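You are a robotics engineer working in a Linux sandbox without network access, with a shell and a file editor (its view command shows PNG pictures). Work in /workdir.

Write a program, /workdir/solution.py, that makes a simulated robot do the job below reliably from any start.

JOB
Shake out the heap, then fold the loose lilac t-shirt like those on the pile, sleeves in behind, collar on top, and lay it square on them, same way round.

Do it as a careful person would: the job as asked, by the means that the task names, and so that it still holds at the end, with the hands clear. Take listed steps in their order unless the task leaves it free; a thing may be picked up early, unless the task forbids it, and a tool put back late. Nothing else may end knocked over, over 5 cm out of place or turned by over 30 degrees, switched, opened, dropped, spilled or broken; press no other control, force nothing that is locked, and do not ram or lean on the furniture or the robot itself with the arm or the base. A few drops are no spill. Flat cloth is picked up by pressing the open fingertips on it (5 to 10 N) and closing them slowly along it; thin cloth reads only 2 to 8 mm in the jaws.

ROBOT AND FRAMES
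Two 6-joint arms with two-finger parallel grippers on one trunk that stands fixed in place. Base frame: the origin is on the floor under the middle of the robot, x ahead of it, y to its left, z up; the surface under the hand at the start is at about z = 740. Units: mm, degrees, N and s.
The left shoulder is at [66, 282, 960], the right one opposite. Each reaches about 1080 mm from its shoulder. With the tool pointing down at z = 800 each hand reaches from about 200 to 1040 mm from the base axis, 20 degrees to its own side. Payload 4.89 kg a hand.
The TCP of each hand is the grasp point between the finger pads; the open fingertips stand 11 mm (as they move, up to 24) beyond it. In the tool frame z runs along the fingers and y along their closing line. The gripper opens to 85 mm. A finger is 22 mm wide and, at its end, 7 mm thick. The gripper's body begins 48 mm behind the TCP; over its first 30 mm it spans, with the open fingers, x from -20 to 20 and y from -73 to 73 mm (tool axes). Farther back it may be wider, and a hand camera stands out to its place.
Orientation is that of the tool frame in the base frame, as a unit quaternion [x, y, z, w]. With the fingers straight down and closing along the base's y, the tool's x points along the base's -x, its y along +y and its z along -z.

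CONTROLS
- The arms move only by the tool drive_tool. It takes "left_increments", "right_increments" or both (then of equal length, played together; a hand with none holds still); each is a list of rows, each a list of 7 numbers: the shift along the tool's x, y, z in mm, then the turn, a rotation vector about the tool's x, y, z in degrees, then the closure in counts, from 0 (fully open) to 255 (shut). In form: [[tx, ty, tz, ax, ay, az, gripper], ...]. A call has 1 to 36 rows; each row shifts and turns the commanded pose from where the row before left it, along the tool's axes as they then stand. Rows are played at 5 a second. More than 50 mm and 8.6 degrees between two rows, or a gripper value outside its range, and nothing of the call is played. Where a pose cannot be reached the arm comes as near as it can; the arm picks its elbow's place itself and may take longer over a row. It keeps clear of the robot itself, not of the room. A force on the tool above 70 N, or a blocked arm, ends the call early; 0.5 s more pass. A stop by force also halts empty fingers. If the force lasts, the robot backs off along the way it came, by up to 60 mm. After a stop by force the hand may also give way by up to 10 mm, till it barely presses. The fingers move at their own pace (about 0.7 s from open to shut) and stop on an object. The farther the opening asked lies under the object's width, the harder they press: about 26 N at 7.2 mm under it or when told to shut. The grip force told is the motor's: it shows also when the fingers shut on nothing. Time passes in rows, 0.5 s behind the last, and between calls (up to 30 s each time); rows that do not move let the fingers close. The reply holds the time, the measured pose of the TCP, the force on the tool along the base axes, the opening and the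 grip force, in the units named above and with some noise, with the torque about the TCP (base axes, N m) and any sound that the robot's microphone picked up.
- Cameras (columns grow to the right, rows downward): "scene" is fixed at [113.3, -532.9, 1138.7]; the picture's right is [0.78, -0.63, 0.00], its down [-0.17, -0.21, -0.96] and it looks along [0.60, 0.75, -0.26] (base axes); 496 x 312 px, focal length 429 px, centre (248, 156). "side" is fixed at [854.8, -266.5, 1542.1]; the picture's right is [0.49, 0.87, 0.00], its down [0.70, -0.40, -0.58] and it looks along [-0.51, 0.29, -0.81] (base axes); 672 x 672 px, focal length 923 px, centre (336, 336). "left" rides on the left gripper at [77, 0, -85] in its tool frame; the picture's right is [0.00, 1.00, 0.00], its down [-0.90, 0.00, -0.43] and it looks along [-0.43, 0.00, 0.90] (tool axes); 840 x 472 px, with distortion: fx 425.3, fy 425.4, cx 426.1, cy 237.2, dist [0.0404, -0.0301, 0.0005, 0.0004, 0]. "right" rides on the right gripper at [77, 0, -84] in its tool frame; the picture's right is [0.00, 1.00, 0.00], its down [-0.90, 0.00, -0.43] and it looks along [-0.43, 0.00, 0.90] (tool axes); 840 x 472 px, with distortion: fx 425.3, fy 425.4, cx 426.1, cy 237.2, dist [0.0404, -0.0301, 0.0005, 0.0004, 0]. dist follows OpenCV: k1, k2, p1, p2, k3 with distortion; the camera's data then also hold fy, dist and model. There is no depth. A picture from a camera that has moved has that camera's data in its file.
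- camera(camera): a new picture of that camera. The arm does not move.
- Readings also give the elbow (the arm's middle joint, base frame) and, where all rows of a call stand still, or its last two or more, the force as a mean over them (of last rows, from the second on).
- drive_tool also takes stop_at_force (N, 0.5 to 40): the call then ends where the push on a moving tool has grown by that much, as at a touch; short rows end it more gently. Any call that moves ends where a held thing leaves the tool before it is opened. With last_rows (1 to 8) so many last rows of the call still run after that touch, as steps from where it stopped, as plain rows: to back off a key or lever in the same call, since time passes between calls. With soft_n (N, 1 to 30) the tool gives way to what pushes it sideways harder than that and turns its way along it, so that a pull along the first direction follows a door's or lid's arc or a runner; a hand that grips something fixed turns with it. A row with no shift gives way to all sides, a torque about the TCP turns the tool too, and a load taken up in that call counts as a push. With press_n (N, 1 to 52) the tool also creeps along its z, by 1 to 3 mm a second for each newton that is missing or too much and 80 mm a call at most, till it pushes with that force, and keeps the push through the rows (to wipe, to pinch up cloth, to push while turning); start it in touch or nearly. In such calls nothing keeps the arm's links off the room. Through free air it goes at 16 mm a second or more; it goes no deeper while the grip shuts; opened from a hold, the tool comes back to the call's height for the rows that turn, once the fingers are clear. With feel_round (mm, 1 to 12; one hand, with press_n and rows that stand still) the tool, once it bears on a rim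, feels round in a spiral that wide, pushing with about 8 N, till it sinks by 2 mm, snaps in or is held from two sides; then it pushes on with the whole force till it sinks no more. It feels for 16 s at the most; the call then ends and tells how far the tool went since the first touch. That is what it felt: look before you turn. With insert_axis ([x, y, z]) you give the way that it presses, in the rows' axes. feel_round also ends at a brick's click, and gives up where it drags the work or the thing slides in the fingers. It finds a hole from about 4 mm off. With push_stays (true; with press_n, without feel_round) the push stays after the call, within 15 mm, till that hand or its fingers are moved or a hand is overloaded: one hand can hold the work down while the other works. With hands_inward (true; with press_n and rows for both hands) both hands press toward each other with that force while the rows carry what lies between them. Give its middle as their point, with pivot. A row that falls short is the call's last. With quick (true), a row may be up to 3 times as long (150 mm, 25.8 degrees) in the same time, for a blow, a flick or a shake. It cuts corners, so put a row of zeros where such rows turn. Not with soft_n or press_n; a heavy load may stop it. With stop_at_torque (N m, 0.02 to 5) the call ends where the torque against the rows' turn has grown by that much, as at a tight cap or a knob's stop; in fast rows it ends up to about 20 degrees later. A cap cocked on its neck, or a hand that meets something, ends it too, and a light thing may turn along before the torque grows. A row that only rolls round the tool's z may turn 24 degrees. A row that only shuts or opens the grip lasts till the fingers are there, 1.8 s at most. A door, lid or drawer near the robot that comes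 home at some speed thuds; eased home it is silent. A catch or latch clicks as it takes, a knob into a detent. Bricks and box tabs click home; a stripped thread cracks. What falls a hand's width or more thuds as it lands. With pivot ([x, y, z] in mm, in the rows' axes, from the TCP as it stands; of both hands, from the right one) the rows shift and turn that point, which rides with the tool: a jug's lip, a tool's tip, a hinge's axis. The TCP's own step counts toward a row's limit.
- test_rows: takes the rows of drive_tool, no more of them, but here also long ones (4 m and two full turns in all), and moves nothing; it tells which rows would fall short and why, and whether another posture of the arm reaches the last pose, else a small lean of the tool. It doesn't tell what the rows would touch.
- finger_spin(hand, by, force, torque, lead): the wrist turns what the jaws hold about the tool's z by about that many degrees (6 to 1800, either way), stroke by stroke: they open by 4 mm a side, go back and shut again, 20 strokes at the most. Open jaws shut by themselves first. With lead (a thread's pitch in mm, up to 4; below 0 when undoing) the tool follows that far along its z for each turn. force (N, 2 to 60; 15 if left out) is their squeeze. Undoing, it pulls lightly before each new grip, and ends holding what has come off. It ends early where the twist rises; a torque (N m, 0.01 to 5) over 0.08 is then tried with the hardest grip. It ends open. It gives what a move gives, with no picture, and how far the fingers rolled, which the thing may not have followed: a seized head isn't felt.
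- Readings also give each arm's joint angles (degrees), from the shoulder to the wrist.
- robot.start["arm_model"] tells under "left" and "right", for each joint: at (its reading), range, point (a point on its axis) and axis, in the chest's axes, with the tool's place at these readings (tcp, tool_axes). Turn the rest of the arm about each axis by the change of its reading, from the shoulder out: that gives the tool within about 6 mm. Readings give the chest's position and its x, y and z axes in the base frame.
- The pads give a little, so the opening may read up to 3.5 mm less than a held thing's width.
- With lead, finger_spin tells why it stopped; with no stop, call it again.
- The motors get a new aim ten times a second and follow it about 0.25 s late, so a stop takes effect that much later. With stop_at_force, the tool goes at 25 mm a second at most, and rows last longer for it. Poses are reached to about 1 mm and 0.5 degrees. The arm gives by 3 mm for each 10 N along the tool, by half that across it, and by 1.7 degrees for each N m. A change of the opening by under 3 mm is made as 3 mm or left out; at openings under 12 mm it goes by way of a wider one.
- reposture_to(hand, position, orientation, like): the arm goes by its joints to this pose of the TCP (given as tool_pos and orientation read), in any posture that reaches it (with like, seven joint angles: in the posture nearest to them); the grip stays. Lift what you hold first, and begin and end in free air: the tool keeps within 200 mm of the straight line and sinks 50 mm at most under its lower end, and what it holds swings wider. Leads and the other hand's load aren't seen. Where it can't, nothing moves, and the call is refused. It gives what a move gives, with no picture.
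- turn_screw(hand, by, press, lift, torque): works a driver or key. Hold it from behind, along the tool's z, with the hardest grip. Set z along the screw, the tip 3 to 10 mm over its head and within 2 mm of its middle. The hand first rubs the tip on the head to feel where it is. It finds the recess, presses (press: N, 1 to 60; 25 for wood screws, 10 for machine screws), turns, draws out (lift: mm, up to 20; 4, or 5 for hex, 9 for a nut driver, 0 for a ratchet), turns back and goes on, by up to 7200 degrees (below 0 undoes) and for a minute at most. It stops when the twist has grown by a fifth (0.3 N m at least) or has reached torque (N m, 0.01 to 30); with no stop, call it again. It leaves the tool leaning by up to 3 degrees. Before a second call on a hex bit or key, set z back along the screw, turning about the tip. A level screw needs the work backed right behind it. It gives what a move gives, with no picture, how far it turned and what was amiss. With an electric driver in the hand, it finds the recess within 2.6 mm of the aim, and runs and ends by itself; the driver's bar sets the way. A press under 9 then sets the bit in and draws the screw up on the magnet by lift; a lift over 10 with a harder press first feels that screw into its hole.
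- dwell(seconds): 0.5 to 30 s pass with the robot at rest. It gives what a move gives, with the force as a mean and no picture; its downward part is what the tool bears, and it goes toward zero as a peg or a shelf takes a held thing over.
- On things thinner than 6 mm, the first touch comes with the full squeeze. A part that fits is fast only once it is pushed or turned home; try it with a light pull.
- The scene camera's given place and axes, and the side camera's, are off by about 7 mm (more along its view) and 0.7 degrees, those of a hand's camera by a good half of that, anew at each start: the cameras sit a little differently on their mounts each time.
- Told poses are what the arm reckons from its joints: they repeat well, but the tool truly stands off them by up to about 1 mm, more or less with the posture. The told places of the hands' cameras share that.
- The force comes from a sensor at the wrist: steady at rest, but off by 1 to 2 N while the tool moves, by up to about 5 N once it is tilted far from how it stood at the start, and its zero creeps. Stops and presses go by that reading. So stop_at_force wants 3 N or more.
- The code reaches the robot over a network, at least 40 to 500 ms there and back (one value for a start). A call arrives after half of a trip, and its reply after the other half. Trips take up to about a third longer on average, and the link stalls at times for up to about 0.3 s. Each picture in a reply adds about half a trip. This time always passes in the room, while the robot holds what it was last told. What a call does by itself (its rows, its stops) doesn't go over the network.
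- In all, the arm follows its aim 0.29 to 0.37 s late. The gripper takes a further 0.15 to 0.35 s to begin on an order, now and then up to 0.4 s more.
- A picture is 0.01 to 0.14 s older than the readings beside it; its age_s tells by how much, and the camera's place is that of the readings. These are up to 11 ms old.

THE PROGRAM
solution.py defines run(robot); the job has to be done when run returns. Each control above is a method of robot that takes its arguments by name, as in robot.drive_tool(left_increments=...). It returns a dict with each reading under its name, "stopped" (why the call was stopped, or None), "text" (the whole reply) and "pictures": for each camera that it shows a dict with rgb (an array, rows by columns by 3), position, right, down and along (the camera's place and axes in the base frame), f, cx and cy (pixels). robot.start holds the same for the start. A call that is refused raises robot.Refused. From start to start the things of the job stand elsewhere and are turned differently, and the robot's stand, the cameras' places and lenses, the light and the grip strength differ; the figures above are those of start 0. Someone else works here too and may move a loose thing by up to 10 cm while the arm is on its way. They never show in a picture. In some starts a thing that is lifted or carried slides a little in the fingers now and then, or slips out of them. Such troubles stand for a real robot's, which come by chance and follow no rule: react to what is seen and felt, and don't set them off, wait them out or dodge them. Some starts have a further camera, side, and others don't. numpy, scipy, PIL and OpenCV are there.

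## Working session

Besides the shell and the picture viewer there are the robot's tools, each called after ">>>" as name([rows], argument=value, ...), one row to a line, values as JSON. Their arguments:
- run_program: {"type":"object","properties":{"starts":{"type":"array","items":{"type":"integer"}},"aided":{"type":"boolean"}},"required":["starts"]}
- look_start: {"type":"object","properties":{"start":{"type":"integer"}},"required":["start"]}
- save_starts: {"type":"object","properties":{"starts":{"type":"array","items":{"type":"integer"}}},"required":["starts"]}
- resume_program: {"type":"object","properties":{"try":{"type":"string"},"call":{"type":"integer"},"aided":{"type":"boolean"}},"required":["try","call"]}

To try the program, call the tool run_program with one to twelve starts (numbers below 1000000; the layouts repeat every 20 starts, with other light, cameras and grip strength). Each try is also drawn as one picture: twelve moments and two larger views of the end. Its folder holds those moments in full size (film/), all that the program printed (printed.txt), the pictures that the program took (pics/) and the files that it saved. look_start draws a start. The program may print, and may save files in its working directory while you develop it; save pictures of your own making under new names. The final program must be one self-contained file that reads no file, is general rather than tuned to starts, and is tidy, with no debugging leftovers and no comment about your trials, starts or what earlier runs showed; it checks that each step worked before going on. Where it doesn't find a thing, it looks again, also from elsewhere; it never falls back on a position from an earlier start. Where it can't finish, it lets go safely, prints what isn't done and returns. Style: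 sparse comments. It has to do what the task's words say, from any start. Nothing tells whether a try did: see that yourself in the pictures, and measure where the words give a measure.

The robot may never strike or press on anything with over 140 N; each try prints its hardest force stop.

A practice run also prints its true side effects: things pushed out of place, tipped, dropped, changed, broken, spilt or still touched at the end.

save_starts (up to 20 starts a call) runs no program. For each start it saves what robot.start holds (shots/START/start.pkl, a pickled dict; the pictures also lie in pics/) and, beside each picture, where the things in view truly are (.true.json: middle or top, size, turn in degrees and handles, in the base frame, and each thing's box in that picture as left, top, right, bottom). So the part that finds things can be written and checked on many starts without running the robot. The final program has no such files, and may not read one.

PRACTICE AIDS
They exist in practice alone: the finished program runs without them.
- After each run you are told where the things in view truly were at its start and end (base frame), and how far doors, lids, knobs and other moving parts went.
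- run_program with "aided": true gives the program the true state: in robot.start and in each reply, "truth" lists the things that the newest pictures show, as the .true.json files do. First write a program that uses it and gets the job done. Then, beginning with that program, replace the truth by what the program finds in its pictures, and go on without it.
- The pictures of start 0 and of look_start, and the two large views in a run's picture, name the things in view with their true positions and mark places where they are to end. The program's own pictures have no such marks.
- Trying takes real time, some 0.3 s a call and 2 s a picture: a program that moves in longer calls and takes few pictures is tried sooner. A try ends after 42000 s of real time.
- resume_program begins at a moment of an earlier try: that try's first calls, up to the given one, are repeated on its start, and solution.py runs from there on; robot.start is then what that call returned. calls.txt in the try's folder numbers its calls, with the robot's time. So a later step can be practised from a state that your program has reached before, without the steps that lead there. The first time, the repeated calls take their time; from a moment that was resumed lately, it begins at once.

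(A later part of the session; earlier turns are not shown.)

```bash
cd /workdir/dev; cat c_job.py
```

```text
SHIRT_LENGTH, HEM_WIDTH = 680.0, 476.0
PILE_HEIGHT = 40.0
CROSSING_LEAN, PILE_LEAN = 34.0, 22.0
TIME_LIMIT = 40000.0


class Moved(Exception):
    """The shirt no longer lies where it was seen."""


class OutOfTime(Exception):
    pass


class Job:
    longer, taper, nose_opening, nose_inset, side_inset = 22, (15, -1), 60, 18, 44
    bump, spread, overshoot = False, 8, 60

    def __init__(self, robot):
        self.robot, self.arms = robot, Arms(robot)
        self.began = time.monotonic()
        self.white = {}
        self.table = self.pile = self.view = self.shirt = self.low_cloth = None
        self.laid = self.crossing = None
        self.middle, self.half_body, self.may_shift, self.touched = -80.0, HEM_WIDTH / 2, 30, True

    def note(self, *words):
        pass

    def has_time_for(self, robot_seconds):
        spent = time.monotonic() - self.began
        return spent * (1 + robot_seconds / max(self.arms.now["clock"], 30)) < TIME_LIMIT

    def doubt(self, why):
        """Starts afresh over a flaw, if there is time for that."""
        if self.has_time_for(330):
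            raise Setback(why)

    # Looking

    def look(self, hand, height=4):
        view = View(self.robot.camera(camera=hand)["pictures"][hand], height, self.white.get(hand))
        self.white[hand] = view.white
        return view

    def free_table(self):
        return (GRID[..., 0] > self.table.near - 25) & ~footprint(self.pile, 16)

    def loose_cloth(self, view):
        found = patches(view.lilac & self.free_table())
        if not found:
            raise Setback("the shirt is not in view")
        return found[0]

    def rising(self):
        """Legs that lift the empty hands straight off the cloth, opening them wide, and uncross the arms."""
        arms = self.arms
        low = {h: arms.pos(h) for h in HANDS if arms.pos(h)[2] < TABLE + 130}
        first = {h: p + [0, 0, 35] for h, p in low.items()}
        if self.crossing in low:
            low[self.crossing][1] = SIDE[self.crossing] * max(SIDE[self.crossing] * low[self.crossing][1], -100)
        then = {h: dict(pos=at(p, 170), opening=WIDE) for h, p in low.items()}
        arms.lean, self.crossing = {h: 0.0 for h in HANDS}, None
        return [{**first, "stiff": True}, {**then, "stiff": True, "rows": 4}] if low else []

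    def overlook(self, x, left_y, right_y, height=580):
        poses = {h: dict(pos=at((x, y), height), yaw=0, opening=WIDE) for h, y in zip(HANDS, (left_y, right_y))}
        self.move(*self.rising(), poses, step=110)

    def find_places(self):
        for x, left_y, right_y, height in ((350, 380, -150, 580), (450, 520, -250, 560), (350, 250, -300, 640)):
            self.overlook(x, left_y, right_y, height)
            self.pile = self.pile or find_pile(self.look("left", 30))
            self.table = self.table or find_table(self.look("right", 0))
            if self.pile and self.table:
                return True
        return False

    def survey(self, height=4):
        """Looks down on the pile with the left camera and on the shirt with the right one."""
        if not self.has_time_for(60):
            raise OutOfTime()
        for self.middle in (self.middle, -480.0, 120.0):
            self.overlook(self.table.near + 100, max(self.pile.frame.point(180)[1], self.middle + 400), self.middle)
            aside = self.look("left", 30)
            pile = find_pile(aside)
            if pile and abs(pile.width - self.pile.width) < 15 and abs(pile.length - self.pile.length) < 20:
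                if norm(pile.frame.origin - self.pile.frame.origin) < 160:
                    self.pile = pile
            self.view = self.look("right", height)
            if patches(self.view.lilac & self.free_table()):
                break
        self.table = self.table._replace(far=max(self.table.far, (find_table(self.view) or self.table).far))
        self.shirt, self.touched = self.loose_cloth(self.view), False
        aside = View(aside.pic, height, aside.white)
        self.low_cloth = self.shirt & (aside.lilac | ~aside.seen)
        self.note("survey")

    def pile_edge(self):
        return GRID[footprint(self.pile, 0)][:, 1].min()

    def ground(self, place):
        ahead, left = self.pile.frame.local(place)
        return PILE_HEIGHT * (-25 < ahead < self.pile.length + 25 and abs(left) < self.pile.width / 2 + 25)

    # Handling

    def move(self, *legs, step=90.0):
        held = [h for h in HANDS if self.arms.holds(h)]
        for close in (8, 45, 45, 45):
            legs = self.arms.go(*legs, step=step, close=close)
            if not all(self.arms.holds(h) for h in held):
                raise Setback("the shirt slipped out of the fingers")
            if not legs:
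                return
            step = min(step, 48.0)
        raise Setback("an arm could not make its move")

    def hover(self, spots, opening, thickness):
        """Brings the open hands over their spots; a hand that leans across goes in low, under the other arm."""
        first, then = {}, {}
        for h, (place, yaw) in spots.items():
            lean = best_tilt(h, at(place, self.ground(place)), self.arms.lean[h])[0]
            if abs(lean) > 12 or place[0] > self.table.far - 105:
                yaw = arm_plane(h, place)[0]
            elif abs(place[1] - self.table.right) < 45:
                yaw = -90 * SIDE[h]
            first[h] = dict(pos=at(place, self.ground(place) + thickness + 125), yaw=yaw, opening=opening)
            if h == self.crossing:
                then[h] = at(place, 60)
                first[h]["pos"] = at(place + [0, 300 * SIDE[h]], 110)
        self.move(first, *[then] * bool(then), step=110)

    def press_and_close(self, places, opening, thickness, force):
        arms = self.arms
        free = {h: arms.force(h)[2] for h in places}
        touch = {h: self.ground(p) + thickness + 11 * norm(arms.rot(h).apply([0, 0, 1])[:2])
                 - np.interp(opening, [40, 52, 64, 85], [1, 3, 6, 13]) for h, p in places.items()}
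        self.move(*[{h: at(p, touch[h] + above) for h, p in places.items()} for above in (45, 12, 0)], step=48)
        for rows in (4, 6, 9, 9):
            arms.still(places, [opening] * rows, press_n=force)
            self.note("pressed", free)
            if all(arms.force(h)[2] - free[h] > force / 2 for h in places):
                break
        arms.still(places, [14], press_n=force)
        self.note("closing")
        if self.bump:
            arms.drive({h: [[0, 0, 0.1, 0, 0, 0, 255]] * 4 + [[0, 0, 2, 0, 0, 0, 255]] * 4 for h in places}, stop_at_force=5)
            self.note("closing")
        stopped = arms.still(places, [SHUT], press_n=force)
        if stopped or any(arms.now[h + "_finger_gap"] > 22 for h in places):
            arms.still(places, [SHUT] * 2)
        self.note("pinched")

    def pinch(self, spots, opening=AJAR, thickness=4, force=6, check=True, least=0.7):
        """Spots map a hand to a place and a yaw; the fingers close square to that yaw.

        A hand that holds less than least tries again farther in. Returns how far the cloth lay off the spots."""
        self.touched, shifts = True, {h: np.zeros(2) for h in spots}
        places = {h: np.maximum(place, [self.table.near + 20, -np.inf]) for h, (place, _) in spots.items()}
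        self.hover({h: (places[h], spots[h][1]) for h in spots}, opening, thickness)
        for h in spots if check else ():
            shifts[h] = shift_between(self.look(h, self.ground(places[h]) + thickness), self.view.lilac, places[h])
            self.note("shift", h, shifts[h])
            if norm(shifts[h]) > self.may_shift:
                self.may_shift = np.inf
                raise Moved()
            places[h] += shifts[h]
        self.may_shift = 30
        for enough in (least, 0.7, 0.7):
            self.press_and_close(places, opening, thickness, force)
            places = {h: p + 14 * into_cloth(self.view.lilac, p) for h, p in places.items() if not self.arms.holds(h, enough)}
            if not places:
                return np.mean(list(shifts.values()), 0)
            self.let_go(places, opening)
            self.move({h: self.arms.pos(h) + [0, 0, 50] for h in places})
        raise Setback("the fingers caught no cloth")

    def let_go(self, hands=HANDS, opening=AJAR, sweep=None):
        """Opens the hands; sweep gives the ways along which they then brush the pinched cloth flat."""
        self.arms.still(hands, [opening])
        if sweep:
            self.move({**{h: self.arms.pos(h) + np.append(way, 0) for h, way in sweep.items()}, "stiff": True}, step=20)

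    def tip_spot(self, hand, tip, inward, yaw=None, inset=20):
        """A pinch across a tip of the cloth, with the hand turned as little as may be from yaw."""
        yaw = arm_plane(hand, tip)[0] if yaw is None else yaw
        return tip + inset * inward, yaw + wrap(heading(inward) - yaw, 180)

    def tauten(self, frame, height, width, most=790, limit=1.8):
        """Draws the hands apart until the cloth pulls back; returns how far they then stand apart."""
        def pull():
            return (self.arms.force("right") - self.arms.force("left"))[:2] @ frame.axes[1] / 2

        slack = pull()
        while width < most and pull() - slack < limit:
            width = min(most, width + 32)
            self.move({**frame.pair(0, width, height), "stiff": True}, {"rows": 2})
            self.note("taut", width, pull() - slack)
        return width

    def shake(self, depth, times, top):
        low = {h: p - [0, 0, depth] for h, p in top.items()}
        self.move({**top, "stiff": True}, *[{**low, "stiff": True}, {}, {**top, "stiff": True}, {}] * times, step=145)

    # Shaking out

    def loose_end(self):
        """The tip that stands out farthest from the heap within the right hand's reach, and the way into the cloth."""
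        points = GRID[(patches(self.low_cloth) or [self.shirt])[0]]
        handy = points[(points[:, 0] > self.table.near + 20) & (points[:, 0] < self.table.far - 60)
                       & (np.abs(norm(points - arm_base("right")) - 640) < 340)]
        if not len(handy):
            handy = points
        tip = handy[np.argmax(norm(handy - points.mean(0)))]
        self.note("tip", tip)
        return tip, into_cloth(self.shirt, tip)

    def shake_and_trail(self):
        """Shakes the shirt from the right hand and trails it on the table; returns its free tip and its length."""
        x = self.table.near + 280
        start = self.arms.pos("right")
        height = max(start[2] - TABLE, 450)
        self.move({"right": start + [0, 0, 120], "left": dict(pos=at((x - 150, 520), height), yaw=0, opening=WIDE)},
                  {"right": dict(pos=at((x - 20, -60), height), yaw=30)}, {"right": at((x - 20, -60), 950)})
        self.shake(140, 3, {"right": self.arms.pos("right")})
        end = at((x, -540), 310)
        self.move({"right": at((x, -10), 850)}, {"rows": 2}, {"right": end, "left": at((x - 130, -40), 440)}, step=68)
        self.view = self.look("left")
        cloth = self.loose_cloth(self.view)
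        points = GRID[cloth]
        if (points[:, 1] > end[1] + 40).any():
            points = points[points[:, 1] > end[1] + 40]
        reach = norm(points - end[:2])
        tip = points[reach > reach.max() - 6].mean(0)
        self.note("trail", tip, reach.max() + 290)
        return tip, into_cloth(cloth, tip), reach.max() + 290

    def shake_out(self, end=None):
        """Shakes the shirt by one end, takes its lowest tip in the other hand and lays it out between the two."""
        if not self.arms.holds("right"):
            self.pinch({"right": self.tip_spot("right", *(end or self.loose_end()), inset=24)}, 56, thickness=12, force=7, check=False)
        for last in (False, False, True):
            tip, inward, length = self.shake_and_trail()
            if length > 690 or (last and length > 520):
                break
            self.move({"right": at((self.arms.pos("right")[0], -700), 130), "left": at((self.table.near + 130, 420), 450)})
            self.let_go(["right"])
            if last:
                self.middle = -400.0
                raise Setback("the shirt stays tangled")
            self.move({"right": self.arms.pos("right") + [0, 0, 80]})
            self.pinch({"right": self.tip_spot("right", tip, inward)}, 52, thickness=8, force=6, check=False)
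        self.pinch({"left": self.tip_spot("left", tip, inward, -90)}, check=False)
        self.lay_near(self.hold_up(min(length - 58, 672)))

    def hold_up(self, width, height=770):
        """Lifts the shirt between both hands, draws it taut and shakes it; returns the taut width."""
        left, right = (self.arms.pos(h) for h in HANDS)
        start, span = frame_between(left, right), norm(left - right)
        goal = Frame((self.table.near + 300, -70), 0)
        between = [Frame(start.origin + t * (goal.origin - start.origin), (1 - t) * start.angle)
                   .pair(0, min(span + t * (width - span), width), 150 + (height - 150) * t) for t in (0.3, 0.6, 1.0)]
        self.move({"left": left + [0, 0, 90], "right": right + [0, 0, 90], "stiff": True}, *between, {"rows": 3})
        width = self.tauten(goal, height, width) - 26
        self.shake(110, 2, {h: at(goal.point(0, SIDE[h] * width / 2), height) for h in HANDS})
        return width

    def lay_near(self, width):
        """Lays the hanging shirt down beside the pile, drawing it toward the robot."""
        self.middle = min(-90.0, self.pile_edge() - 60 - width / 2)
        frame = Frame((np.clip(self.table.near + 115, 365, 490), self.middle), 0)
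        far = 550
        while any(best_tilt(h, want["pos"])[1] < 8 for h, want in frame.pair(far, width, 590).items()):
            far -= 20
        self.move(frame.pair(far, width, 600), {"rows": 2}, step=62)
        self.move(frame.pair(far / 2, width, 310), frame.pair(0, width, 36), step=62)
        self.laid = [self.arms.pos(h)[:2] for h in HANDS]
        self.let_go()

    def lay_far(self, width):
        """Draws the shirt by its hem over the table's near edge until it lies stretched out, the hem within reach."""
        frame = Frame((np.clip(330, self.table.near - 32, self.table.near - 22), min(-20, self.pile_edge() - 335)), 0)
        while any(best_tilt(h, want["pos"])[1] < 8 for h, want in frame.pair(SHIRT_LENGTH, width, 25).items()):
            frame = Frame(frame.point(-6, 3), 0)
        self.note("hem hold", width)
        self.move({**frame.pair(-28, width, SHIRT_LENGTH + 60), "rows": 7}, {"rows": 3}, frame.pair(-28, width, SHIRT_LENGTH - 60), step=58)
        self.move(*[frame.pair(SHIRT_LENGTH - short, width, height) for short, height in ((210, 130), (80, 45), (-8, 18))], step=60)
        self.middle = frame.origin[1]
        self.let_go(opening=60)
        return frame

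    def for_hands(self, a, b):
        """Two corners in the order of the hands that can take them, or None."""
        for pair in sorted([(a, b), (b, a)], key=lambda pair: -arms_apart(pair[0].tip, pair[1].tip)):
< truncated lines 297-378 >
            return step(argument)

    # Folding

    def lying(self, frame, by_right_edge=False):
        """The middle line, from the collar, of the shirt that lies roughly along frame; its length and its side edges."""
        points = GRID[self.shirt]
        hem = np.percentile(frame.local(points)[:, 0], 99.5)
        frame = centre_line(points, frame, hem - 370, hem - 40, 0 if by_right_edge else 0.5)
        frame = Frame(frame.point(0, self.half_body * by_right_edge), frame.angle)
        local = frame.local(points)
        start, hem = np.percentile(local[np.abs(local[:, 1]) < 110, 0], [0.1, 99.5])
        frame = Frame(frame.point(start), frame.angle)
        return frame, hem - start, extents(frame.local(points))

    def out_at(self, edges, side, ahead):
        return np.interp(ahead, edges[0], edges[2] if side == "left" else -edges[1])

    def half_widths(self):
        """Where the creases are to run at the shoulder and at the hem; the shoulders narrow as they are turned over."""
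        return self.pile.width / 2 + np.array(self.taper)

    def arcs(self, frame, creases):
        """Legs that take each hand over its crease (mm from the middle line) and as far beyond it."""
        ways = {}
        for h, crease in creases.items():
            ahead, left = frame.local(self.arms.pos(h))
            radius = max(abs(left) - crease - 18, 16)
            ways[h] = [at(frame.point(ahead, left - np.sign(left) * radius * (1 - np.cos(t))),
                          14 + (4 + 0.65 * radius) * np.sin(t)) for t in np.radians([30, 60, 90, 120, 150, 180])]
        return [{h: way[i] for h, way in ways.items()} for i in range(6)]

    def fold_side(self, frame, length, edges, side, creases):
        """Folds one side onto the back: that side's hand takes the hem, the other leans across to the shoulder."""
        other, hem = HANDS[side == "left"], length - 24
        # Leaning, and not stretched too far, the hem hand keeps its elbow above the arm that passes under it.
        while (norm(frame.point(hem, SIDE[side] * 225) - arm_base(side)) > 955
               or best_tilt(side, at(frame.point(hem, SIDE[side] * 50), 20))[1] < 8):
            hem -= 8
        spots = {h: (frame.point(ahead, SIDE[side] * (self.out_at(edges, side, ahead) - 14)), frame.angle)
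                 for h, ahead in ((side, hem), (other, 110))}
        self.arms.lean, self.crossing = {h: CROSSING_LEAN for h in HANDS}, other
        self.pinch(spots, 42, force=5)
        self.move(*self.arcs(frame, {other: creases[0], side: creases[1]}), step=48)
        self.let_go(opening=34, sweep={side: -38 * SIDE[side] * frame.axes[1]})

    def fold_left(self, frame):
        frame, length, edges = self.lying(frame)
        self.half_body = np.median(self.out_at(edges, "right", np.linspace(length - 350, length - 60, 20)))
        self.fold_side(frame, length, edges, "left", self.half_widths() + [10, -3])
        return frame

    def fold_right(self, frame):
        frame, length, edges = self.lying(frame, by_right_edge=True)
        wanted = self.half_widths()
        first = np.polyval(line_through(edges[0][12:-8], edges[2][12:-8]), [110, length - 24])
        self.note("half", frame.origin, frame.angle, first, edges[2][::10].round(), edges[1][::10].round())
        if np.abs(first - wanted + 15).max() > 35:
            raise Setback("the first side did not fold over")
        self.fold_side(frame, length, edges, "right", wanted + 0.6 * (wanted - first) + 4)
        return frame

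    def turn_in(self, frame):
        """Lays a tip that stands out beyond the strip's edges onto the back."""
        frame, length, edges = self.lying(frame)
        along = np.arange(50, length - 20, 6)
        outs = {h: self.out_at(edges, h, along) for h in HANDS}
        beyond = {h: out - np.polyval(line_through(along, out), along) for h, out in outs.items()}
        side = max(HANDS, key=lambda h: beyond[h].max())
        i = beyond[side].argmax()
        self.note("strip", side, along[i], beyond[side][i], edges[2][::10].round(), edges[1][::10].round())
        if beyond[side][i] > 14:
            out, opening = outs[side][i], np.clip(beyond[side][i] + 10, 24, 46)
            self.pinch({side: (frame.point(along[i], SIDE[side] * (out + 8 - opening / 2)), frame.angle)}, opening, force=5)
            self.move(*[{side: leg[side] + [0, 0, 14]} for leg in self.arcs(frame, {side: out - beyond[side][i] - 34})], step=48)
            self.let_go([side], 30)
        return frame

    def fold_across(self, frame):
        """Lifts the shoulders and lays them on the hem, so that the front comes on top."""
        frame, length, _ = self.lying(frame)
        frame = centre_line(GRID[self.shirt], frame, 60, length - 60)
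        local = frame.local(GRID[self.shirt])
        ahead, low, high = extents(local)
        if np.abs(np.percentile((high - low)[8:-4], [10, 90]) - self.half_widths().sum()).max() > 32:
            self.doubt("the strip is not as wide as the pile")
        hem = np.median(extents(local[np.abs(local[:, 1]) < 120][:, ::-1])[2])
        part, spots = (ahead > 55) & (ahead < 110), {}
        for h, out in zip(HANDS, (np.median(high[part]) - 25, np.median(low[part]) + 25)):
            seam = np.percentile(local[np.abs(local[:, 1] - out) < 10, 0], 0.5)
            spots[h] = frame.point(seam + 14, out), frame.angle - 90 * SIDE[h]
        frame = Frame(frame.origin + self.pinch(spots, 48, thickness=7), frame.angle)
        held = {h: frame.local(self.arms.pos(h)) for h in HANDS}
        tab, centre = np.mean(list(held.values()), 0)
        size = self.pile.length + self.longer
        top = size - tab

        def hands(ahead, height, spread, aside=0.0):
            """The hands turned over: the one that holds nearer to the collar now leads."""
            return {h: at(frame.point(ahead + tab - a, left + aside + SIDE[h] * spread), height) for h, (a, left) in held.items()}

        self.move(hands(tab + 10, 70, 0), hands(tab + 40, 220, self.spread), hands(tab + 50, top + 50, self.spread), step=50)
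        local = frame.local(GRID[self.loose_cloth(self.look("left", 6))])
        drawn = np.median(extents(local[np.abs(local[:, 1]) < 100][:, ::-1])[2])
        ahead, low, high = extents(local)
        aside = np.clip(np.median((low + high)[np.abs(ahead - drawn + 70) < 45]) / 2 - centre, -20, 20)
        end = drawn + 2 * size + 22 - hem - tab
        self.note("across", hem, tab, drawn, end, aside)
        self.move(*[hands(ahead, height, self.spread, share * aside) for ahead, height, share in (
            (end - top, top + 12, 0), (end - 60, 85, 1), (end, 26, 1))], step=50)
        self.let_go(opening=40, sweep={h: 30 * frame.axes[0] for h in HANDS})
        return frame

    # Laying it on the pile

    def take_packet(self, frame):
        """Pinches through all layers at the fold; returns a frame on the fold and the packet's length."""
        points = GRID[self.shirt]
        fold = np.percentile(frame.local(points)[:, 0], 0.5)
        frame = centre_line(points, frame, fold + 40, fold + 260)
        local = frame.local(points)
        across, near, _ = extents(local[:, ::-1])
        fold, collar, edges = np.median(near[np.abs(across) < 120]), np.percentile(local[:, 0], 99.9), extents(local)
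        contrast = neckline(self.view, Frame(frame.point(collar), frame.angle + 180))
        self.note("packet", collar - fold, contrast, edges[2][::6].round(), edges[1][::6].round(), (near[::5] - fold).round())
        if abs(collar - fold - self.pile.length - 10) > 32 or contrast < 0.04:
            self.doubt("the folded shirt is not like those on the pile")
        spots = {}
        for h in HANDS:
            left = SIDE[h] * (self.out_at(edges, h, fold + 50) - self.side_inset)
            spots[h] = frame.point(np.interp(left, across, near) + self.nose_inset, left), frame.angle - 90 * SIDE[h]
        shift = self.pinch(spots, self.nose_opening, thickness=10, force=7, least=4.2)
        return Frame(frame.point(fold) + shift, frame.angle), collar - fold

    def onto_pile(self, frame):
        frame, size = self.take_packet(frame)
        held = {h: frame.local(self.arms.pos(h)) for h in HANDS}
        self.move(*[self.holding(held, frame, *leg) for leg in ((20, 60), (0.55 * size, 0.65 * size), (0.8 * size, size + 65))], step=48)
        self.lay_packet(held, size)

    def holding(self, held, frame, ahead, height):
        """The hands for the packet's fold at this place, given where on the packet they hold."""
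        return {h: dict(pos=at(frame.point(ahead + a, left), height), yaw=frame.angle - 90 * SIDE[h]) for h, (a, left) in held.items()}

    def lay_packet(self, held, size):
        """Lands the collar beyond the pile's far edge and draws the packet toward the robot until it covers the pile."""
        hang = size - 14
        high, wanted = PILE_HEIGHT + hang + 34, hang + self.overshoot

        def plan():
            """Where the fold is to lie, how far the hands can go beyond that, and the run-up for a swing that makes up the rest."""
            goal, reach = Frame(self.pile.frame.point((self.pile.length - size) / 2 + 6), self.pile.frame.angle), wanted
            while best_tilt("right", self.holding(held, goal, reach, high)["right"]["pos"])[1] < 8:
                reach -= 4
            run_up = min(3 * (wanted - reach), 330) * (wanted - reach > 60)
            tilt = best_tilt("right", self.holding(held, goal, reach, high)["right"]["pos"])[0]
            self.arms.lean["right"] = max(tilt, PILE_LEAN)
            self.move({**self.holding(held, goal, reach - run_up, high), "step": 48}, {"rows": 2})
            return goal, reach, run_up

        goal, reach, run_up = plan()
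        shift = shift_between(self.look("left", 30), footprint(self.pile, 0), self.pile.frame.point(10, self.pile.width / 2 - 10))
        self.note("hanging", held, size, wanted - reach, run_up, shift)
        if norm(shift) > 30:
            self.pile = self.pile._replace(frame=Frame(self.pile.frame.origin + shift, self.pile.frame.angle))
            goal, reach, run_up = plan()
        if run_up:
            legs = [{**self.holding(held, goal, reach - share * run_up, high - drop), "step": 145}
                    for share, drop in ((0.6, 0), (0.2, 0), (0, 0), (0, 20), (0, 160))]
        else:
            legs = [self.holding(held, goal, reach - 8, high - 50)]
        self.move(*legs, self.holding(held, goal, min(reach - 20, 0.55 * hang), PILE_HEIGHT + 0.47 * hang), step=44)
        self.note("scene")
        self.arms.lean["right"] = PILE_LEAN
        self.move(self.holding(held, goal, 48, PILE_HEIGHT + 48), self.holding(held, goal, 0, PILE_HEIGHT + 16), step=36)
        self.note("landed")
        self.let_go(opening=self.nose_opening)
        self.move(self.holding(held, goal, 8, PILE_HEIGHT + 55), self.holding(held, goal, 90, PILE_HEIGHT + 140))

    def flaw_on_pile(self):
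        """Looks at the pile from above; returns what is amiss with the shirt on it, if anything."""
        pile = self.pile
        middle = pile.frame.point(pile.length / 2)
        self.overlook(middle[0] - 135, middle[1], -200, 470)
        self.view = self.look("left", 48)
        self.shirt = max(patches(self.view.lilac), key=lambda patch: (patch & footprint(pile, 0)).sum())
        local = pile.frame.local(GRID[self.shirt]) - [pile.length / 2, 0]
        beyond = np.abs(np.percentile(local, [0.1, 99.9], axis=0)) - [pile.length / 2, pile.width / 2]
        contrast = neckline(self.view, Frame(pile.frame.point(pile.length + 10), pile.frame.angle + 180))
        ribs = [self.view.ribs(pile.frame.point(ahead, side * (pile.width / 2 - 45)), 24)[1]
                for ahead in (45, pile.length / 2, pile.length - 70) for side in (1, -1)]
        self.note("inspect", beyond, contrast, ribs, pile.frame.origin, pile.frame.angle, pile.length, pile.width)
        self.note("scene")
        if (beyond > [36, 28]).any():
            return "the shirt sticks out over the pile"
        if contrast < 0.05:
            return "the collar does not show at the pile's far edge"
        return None

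    def take_off_pile(self):
        place = self.pile.frame.point(20, 0)
        self.pinch({"left": (place, self.pile.frame.angle - 90)}, 50, thickness=12, force=5, check=False)
        self.move({"left": self.arms.pos("left") + [0, 0, 200]})

    def attempt(self):
        frame = self.open_out()
        for step, height in ((self.fold_left, 4), (self.fold_right, 6), (self.turn_in, 8), (self.turn_in, 8),
                             (self.fold_across, 8), (self.onto_pile, 18)):
            frame = self.on_fresh_look(step, frame, height)
        flaw = self.flaw_on_pile()
        if flaw and self.has_time_for(330):
            self.note("setback", flaw)
            self.take_off_pile()
            raise Setback(flaw)
        return flaw

    def recover(self):
        """Lets go after a setback, unless the shirt hangs from the right hand; from the left it is laid out in a line."""
        arms, self.laid, self.touched = self.arms, None, True
        hanging = [h for h in HANDS if arms.holds(h) and arms.pos(h)[2] > TABLE + 170][-1:]
        self.let_go([h for h in HANDS if h not in hanging], 60)
        if hanging == ["left"]:
            x, y = self.table.near + 240, min(120, self.pile_edge() - 90)
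            height = max(arms.pos("left")[2] - TABLE, 450)
            self.move({"left": arms.pos("left") + [0, 0, 60], "right": dict(pos=at((x - 120, -620), height), yaw=0, opening=WIDE)},
                      {"left": dict(pos=at((x, y), height), yaw=-30)}, {"left": at((x, y), 900)}, {"rows": 4},
                      {"left": at((x - 80, y - 540), 50), "right": at((x - 120, -700), 450)}, step=70)
            self.let_go(["left"], 60)
            self.middle = y - 270

    def stand_clear(self):
        """Sets down whatever hangs from the hands, lets go and lifts them."""
        arms = self.arms
        lowered = {h: at(arms.pos(h), 120) for h in HANDS if arms.holds(h) and arms.pos(h)[2] > TABLE + 130}
        if lowered:
            arms.go(lowered, step=48)
        self.let_go(opening=WIDE)
        legs = self.rising()
        if legs:
            arms.go(*legs)


def run(robot):
    job, undone = Job(robot), "the pile or the table was not found"
    for tries in range(6):
        try:
            if not (job.table and job.pile or job.find_places()):
                break
            if tries:
                job.recover()
            undone = job.attempt()
            break
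        except Setback as setback:
            undone = str(setback)
            job.note("setback", setback)
        except OutOfTime:
            undone = "time ran out"
            break
    if undone:
        job.stand_clear()
        print(f"Not done: the shirt does not lie neatly folded on the pile ({undone}).")
    else:
        print("The shirt lies folded on the pile.")
```

```bash
cd /workdir/dev; cat a_motion.py; cat d_debug.py; cat e_var.py; cat mk.sh
```

```text
"""Shakes out a heaped t-shirt, folds it like those on the pile and lays it on them."""
import time
from collections import namedtuple

import cv2
import numpy as np
from scipy.spatial.transform import Rotation as Rot

HANDS = ("left", "right")
SIDE = {"left": 1, "right": -1}
TABLE = 740.0
DOWN = Rot.from_quat([0, 1, 0, 0])
FINGERTIP = np.array([0, 0, 24.0])
SHUT, AJAR, WIDE = 0.0, 46.0, 85.0
ROWS_PER_CALL = 16


class Setback(Exception):
    """A step did not work; the shirt has to be taken up afresh."""


def norm(v):
    return np.linalg.norm(v, axis=-1)


def unit(v):
    return np.asarray(v, float) / max(norm(v), 1e-9)


def heading(v):
    return np.degrees(np.arctan2(v[1], v[0]))


def toward(angle):
    return np.array([np.cos(np.radians(angle)), np.sin(np.radians(angle))])


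def left_of(v):
    return np.array([-v[1], v[0]])


def wrap(angle, period=360):
    return (angle + period / 2) % period - period / 2


def at(xy, height):
    return np.array([xy[0], xy[1], TABLE + height])


class Frame:
    """Flat coordinates (ahead, to the left) about an origin."""

    def __init__(self, origin, angle):
        self.origin, self.angle = np.array(origin, float), angle
        self.axes = np.array([toward(angle), toward(angle + 90)])

    def local(self, points):
        return (np.asarray(points)[..., :2] - self.origin) @ self.axes.T

    def point(self, ahead, left=0.0):
        return self.origin + np.array([ahead, left]) @ self.axes

    def pair(self, ahead, width, height):
        """Both hands side by side, their cameras facing each other."""
        return {h: dict(pos=at(self.point(ahead, SIDE[h] * width / 2), height), yaw=self.angle - 90 * SIDE[h])
                for h in HANDS}


def frame_between(left, right):
    return Frame((left[:2] + right[:2]) / 2, wrap(heading(left - right) - 90))


def arm_base(hand):
    return np.array([60.0, 420.0 * SIDE[hand]])


def arm_plane(hand, p):
    """Heading of the arm's vertical plane, and the distance of p along it."""
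    d = p[:2] - arm_base(hand)
    r = max(norm(d), 140)
    return heading(d) + SIDE[hand] * np.degrees(np.arcsin(127 / r)), np.sqrt(r * r - 127 ** 2)


TILTS = np.arange(-40.0, 96.0, 0.5)


def best_tilt(hand, p, wanted=0.0):
    """The lean of the tool in the arm's plane, nearest to the wanted one, that leaves the arm some reach to spare.

    Returns the lean and what is then left of the reach (below 0: out of reach)."""
    s, c = np.sin(np.radians(TILTS)), np.cos(np.radians(TILTS))
    out, up = arm_plane(hand, p)[1] - 266 * s, p[2] - 960 + 266 * c
    outer = 814 - np.hypot(out - 100 * c, up - 100 * s)
    inner = out - np.interp(up, [200, 400], [252, 130])
    cost = np.abs(TILTS - wanted) + 0.05 * np.maximum(40 - outer, 0) ** 2 + 0.2 * np.maximum(16 - inner, 0) ** 2
    cost += 4 * np.maximum(TILTS - np.interp(p[2] - TABLE, [0, 60, 300], [35, 55, 95]), 0)
    i = np.argmin(cost)
    return TILTS[i], min(outer[i], inner[i] + 10)


def posture(hand, p, yaw, lean):
    """Heading of the arm's plane, lean of the tool in it, and the yaw as far as the wrist allows it."""
    plane = arm_plane(hand, p)[0]
    return np.array([plane, best_tilt(hand, p, lean)[0], plane + np.clip(wrap(yaw - plane), -160, 160)])


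def orientation(plane, lean, yaw):
    return Rot.from_rotvec(lean * np.append(toward(plane - 90), 0), degrees=True) * Rot.from_euler("z", yaw, degrees=True) * DOWN


def posture_of(hand, p, rot):
    plane, fingers = arm_plane(hand, p)[0], rot.apply([0, 0, 1])
    lean = np.degrees(np.arctan2(fingers[:2] @ toward(plane), -fingers[2]))
    upright = orientation(plane, lean, 0).inv() * rot
    return np.array([plane, lean, plane + wrap(-heading(upright.apply([1, 0, 0])) - plane)])


def within_reach(hand, p):
    """p, drawn toward the arm's base if it lies too far out."""
    p = np.array(p, float)
    while best_tilt(hand, p)[1] < 3 and arm_plane(hand, p)[1] > 500:
        p[:2] -= 4 * unit(p[:2] - arm_base(hand))
    return p


def arms_apart(left, right):
    """How far the two arms pass each other, seen from above, with the hands at these points."""
    t = np.linspace(0.3, 1, 15)[:, None]
    a, b = (arm_base(h) + t * (p[:2] - arm_base(h)) for h, p in zip(HANDS, (left, right)))
    return norm(a[:, None] - b).min()


def row_between(start, end):
    (p, r, _), (q, s, opening) = start, end
    turn = r.inv() * s
    shift = r.inv().apply(q - p) + FINGERTIP - turn.apply(FINGERTIP)
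    return [*map(float, shift), *map(float, turn.as_rotvec(degrees=True)), round(255 * (1 - opening / WIDE))]


class Arms:
    """Moves the fingertips of both hands through waypoints given in the base frame."""

    def __init__(self, robot):
        self.robot = robot
        self.now = robot.start
        self.opening = {h: WIDE for h in HANDS}
        self.lean = {h: 0.0 for h in HANDS}
        self.yaw = {h: heading(self.rot(h).apply([0, 1, 0])) - 90 for h in HANDS}

    def rot(self, hand):
        return Rot.from_quat(self.now[hand + "_orientation"])

    def pos(self, hand):
        return self.now[hand + "_tool_pos"] + self.rot(hand).apply(FINGERTIP)

    def force(self, hand):
        return np.array(self.now[hand + "_contact_force"], float)

    def holds(self, hand, least=0.7):
        return self.opening[hand] == SHUT and self.now[hand + "_finger_gap"] > least

    def drive(self, rows, **options):
        """Plays the rows; returns why they were cut short, if they were."""
        for h, r in rows.items():
            self.opening[h] = WIDE * (1 - r[-1][6] / 255)
        try:
            self.now = self.robot.drive_tool(**{h + "_increments": r for h, r in rows.items()}, **options)
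        except self.robot.Refused as refusal:
            self.now = self.robot.dwell(seconds=0.5)
            return str(refusal)
        return self.now["stopped"]

    def still(self, hands, openings, **options):
        rows = [[0, 0, 0, 0, 0, 0, round(255 * (1 - o / WIDE))] for o in openings]
        return self.drive({h: rows for h in hands}, **options)

    def go(self, *legs, step=90.0, close=8.0):
        """Each leg maps a hand to a position or to a dict with pos, yaw and opening.

        A leg may give its own step (mm per row) or a least number of rows, or keep the tool's lean (stiff).
        Returns the legs that were left undone; one that ended closer than close counts as done."""
        hands = [h for h in HANDS if any(h in leg for leg in legs)]
        poses = {h: [(self.pos(h), self.rot(h), self.opening[h])] for h in hands}
        leg_of_row = []
        for k, leg in enumerate(legs):
            ends = {}
            for h in hands:
                p, rot, opening = poses[h][-1]
                want = leg.get(h, p) if isinstance(leg.get(h), dict) else {"pos": leg.get(h, p)}
                self.yaw[h] = want.get("yaw", self.yaw[h])
                q, start = within_reach(h, want["pos"]) if h in leg else p, posture_of(h, p, rot)
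                end = posture(h, q, self.yaw[h], self.lean[h]) if h in leg else start
                if leg.get("stiff"):
                    end = np.array([start[0], max(start[1], best_tilt(h, q)[0]), start[2]])
                ends[h] = p, q, start, end, want.get("opening", opening)
            n = int(np.ceil(max(max(leg.get("rows", 1), norm(q - p) / leg.get("step", step), norm((end - start)[1:]) / 18)
                                for p, q, start, end, _ in ends.values()) - 1e-3))
            for h, (p, q, start, end, opening) in ends.items():
                poses[h] += [(p + t * (q - p), orientation(*(start + t * (end - start))), opening)
                             for t in np.arange(1, n + 1) / n]
            leg_of_row += [k] * n
        rows = {h: [row_between(a, b) for a, b in zip(poses[h], poses[h][1:])] for h in hands}
        for i in range(0, len(leg_of_row), ROWS_PER_CALL):
            part = {h: rows[h][i:i + ROWS_PER_CALL] for h in hands}
            quick = any(norm(r[:3]) > 49.9 or norm(r[3:6]) > 8.5 for h in hands for r in part[h])
            stopped = self.drive(part, quick=quick)
            if stopped or any(norm(poses[h][i + len(part[h])][0] - self.pos(h)) > 15 for h in hands):
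                off = sum(norm([pose[0] - self.pos(h) for pose in poses[h][i:i + ROWS_PER_CALL]]) for h in hands)
                k = leg_of_row[min(i + off.argmin(), len(leg_of_row) - 1)]
                last = np.searchsorted(leg_of_row, k, side="right")
                return legs[k + all(norm(poses[h][last][0] - self.pos(h)) < close for h in hands):]
        return ()


import time as _time
_t0 = _time.time()
_run = run


class Quit(Exception):
    pass


def _fmt(x):
    if isinstance(x, Corner):
        return '(%d %d %d)' % (*x.tip, x.angle)
    if isinstance(x, dict):
        return '{' + ' '.join(k[0] + ':' + _fmt(v) for k, v in x.items()) + '}'
    if isinstance(x, (list, tuple)):
        return '[' + ' '.join(map(_fmt, x)) + ']'
    if isinstance(x, np.ndarray):
        return ' '.join(str(x.round(1)).split())
    return '%.3g' % x if isinstance(x, (float, np.floating)) else str(x)


class Spy:
    def __init__(self, robot):
        self.r, self.start, self.Refused, self.n, self.truth = robot, robot.start, robot.Refused, 0, robot.start.get('truth', [])

    def __getattr__(self, name):
        def call(**kw):
            self.n += 1
            try:
                got = getattr(self.r, name)(**kw)
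            except self.Refused as e:
                print('   REFUSED', self.n, e, flush=True)
                raise
            if name == 'camera':
                self.truth = got.get('truth', [])
            if got.get('stopped'):
                print('   STOP', self.n, got['stopped'], flush=True)
            for line in got.get('text', '').split('\n'):
                if 'sound' in line or 'heard' in line or 'out of reach' in line:
                    print('   TEXT', self.n, line[:250])
            return got
        return call


def _note(self, *words):
    a = self.arms
    s = '%d t%.0f r%.0f ' % (self.robot.n, a.now['clock'], _time.time() - _t0) + ' '.join(map(_fmt, words))
    if words[0] in ('pressed', 'closing', 'pinched', 'hanging', 'landed', 'setback', 'across'):
        s += ' | ' + ' '.join('%s %s gap %.1f grip %.0f F %s' % (h[0], _fmt(a.pos(h).round()), a.now[h + '_finger_gap'], a.now[h + '_grasp_force'], _fmt(a.force(h))) for h in HANDS if a.opening[h] < 85 or a.pos(h)[2] < 900)
    if words[0] in ('survey', 'trail', 'face', 'inspect', 'hem hold'):
        for t in self.robot.truth:
            if t['name'].startswith('lilac'):
                s += ' | truth %s neck %s open %s top %s' % (np.array(t['own_corners']).astype(int).tolist(), t['neck'], t['lies_open'], t.get('top_z'))
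                if words[0] == 'inspect':
                    s += ' corners %s centre %s' % (t.get('corners'), t.get('centre'))
    print(s, flush=True)
    if words[0] in ('hanging', 'scene') and SCENE:
        self.robot.camera(camera='scene')
    if words[0] in ('corners', 'setback') and (a.now['clock'] > CAP or _time.time() - _t0 > REAL_CAP):
        self.stand_clear()
        raise Quit()


Job.note = _note
Job.doubt = lambda self, why: self.note('DOUBT', why)
CAP, REAL_CAP, SCENE = 420, 6600, True


def run(robot):
    spy = Spy(robot)
    key = int(abs(robot.start['left_tool_pos'][0]) * 10 + abs(robot.start['right_tool_pos'][1]) * 10)
    for k, v in VARIANTS.get(key, {}).items():
        setattr(Job, k, v)
    print('key', key, VARIANTS.get(key))
    try:
        _run(spy)
    except Quit:
        print('QUIT')


VARIANTS = {}
CAP, REAL_CAP = 2350, 110000
#!/bin/sh
cd /workdir/dev; cat a_motion.py b_vision.py c_job.py d_debug.py > sol.py; [ -f e_var.py ] && cat e_var.py >> sol.py; true
```

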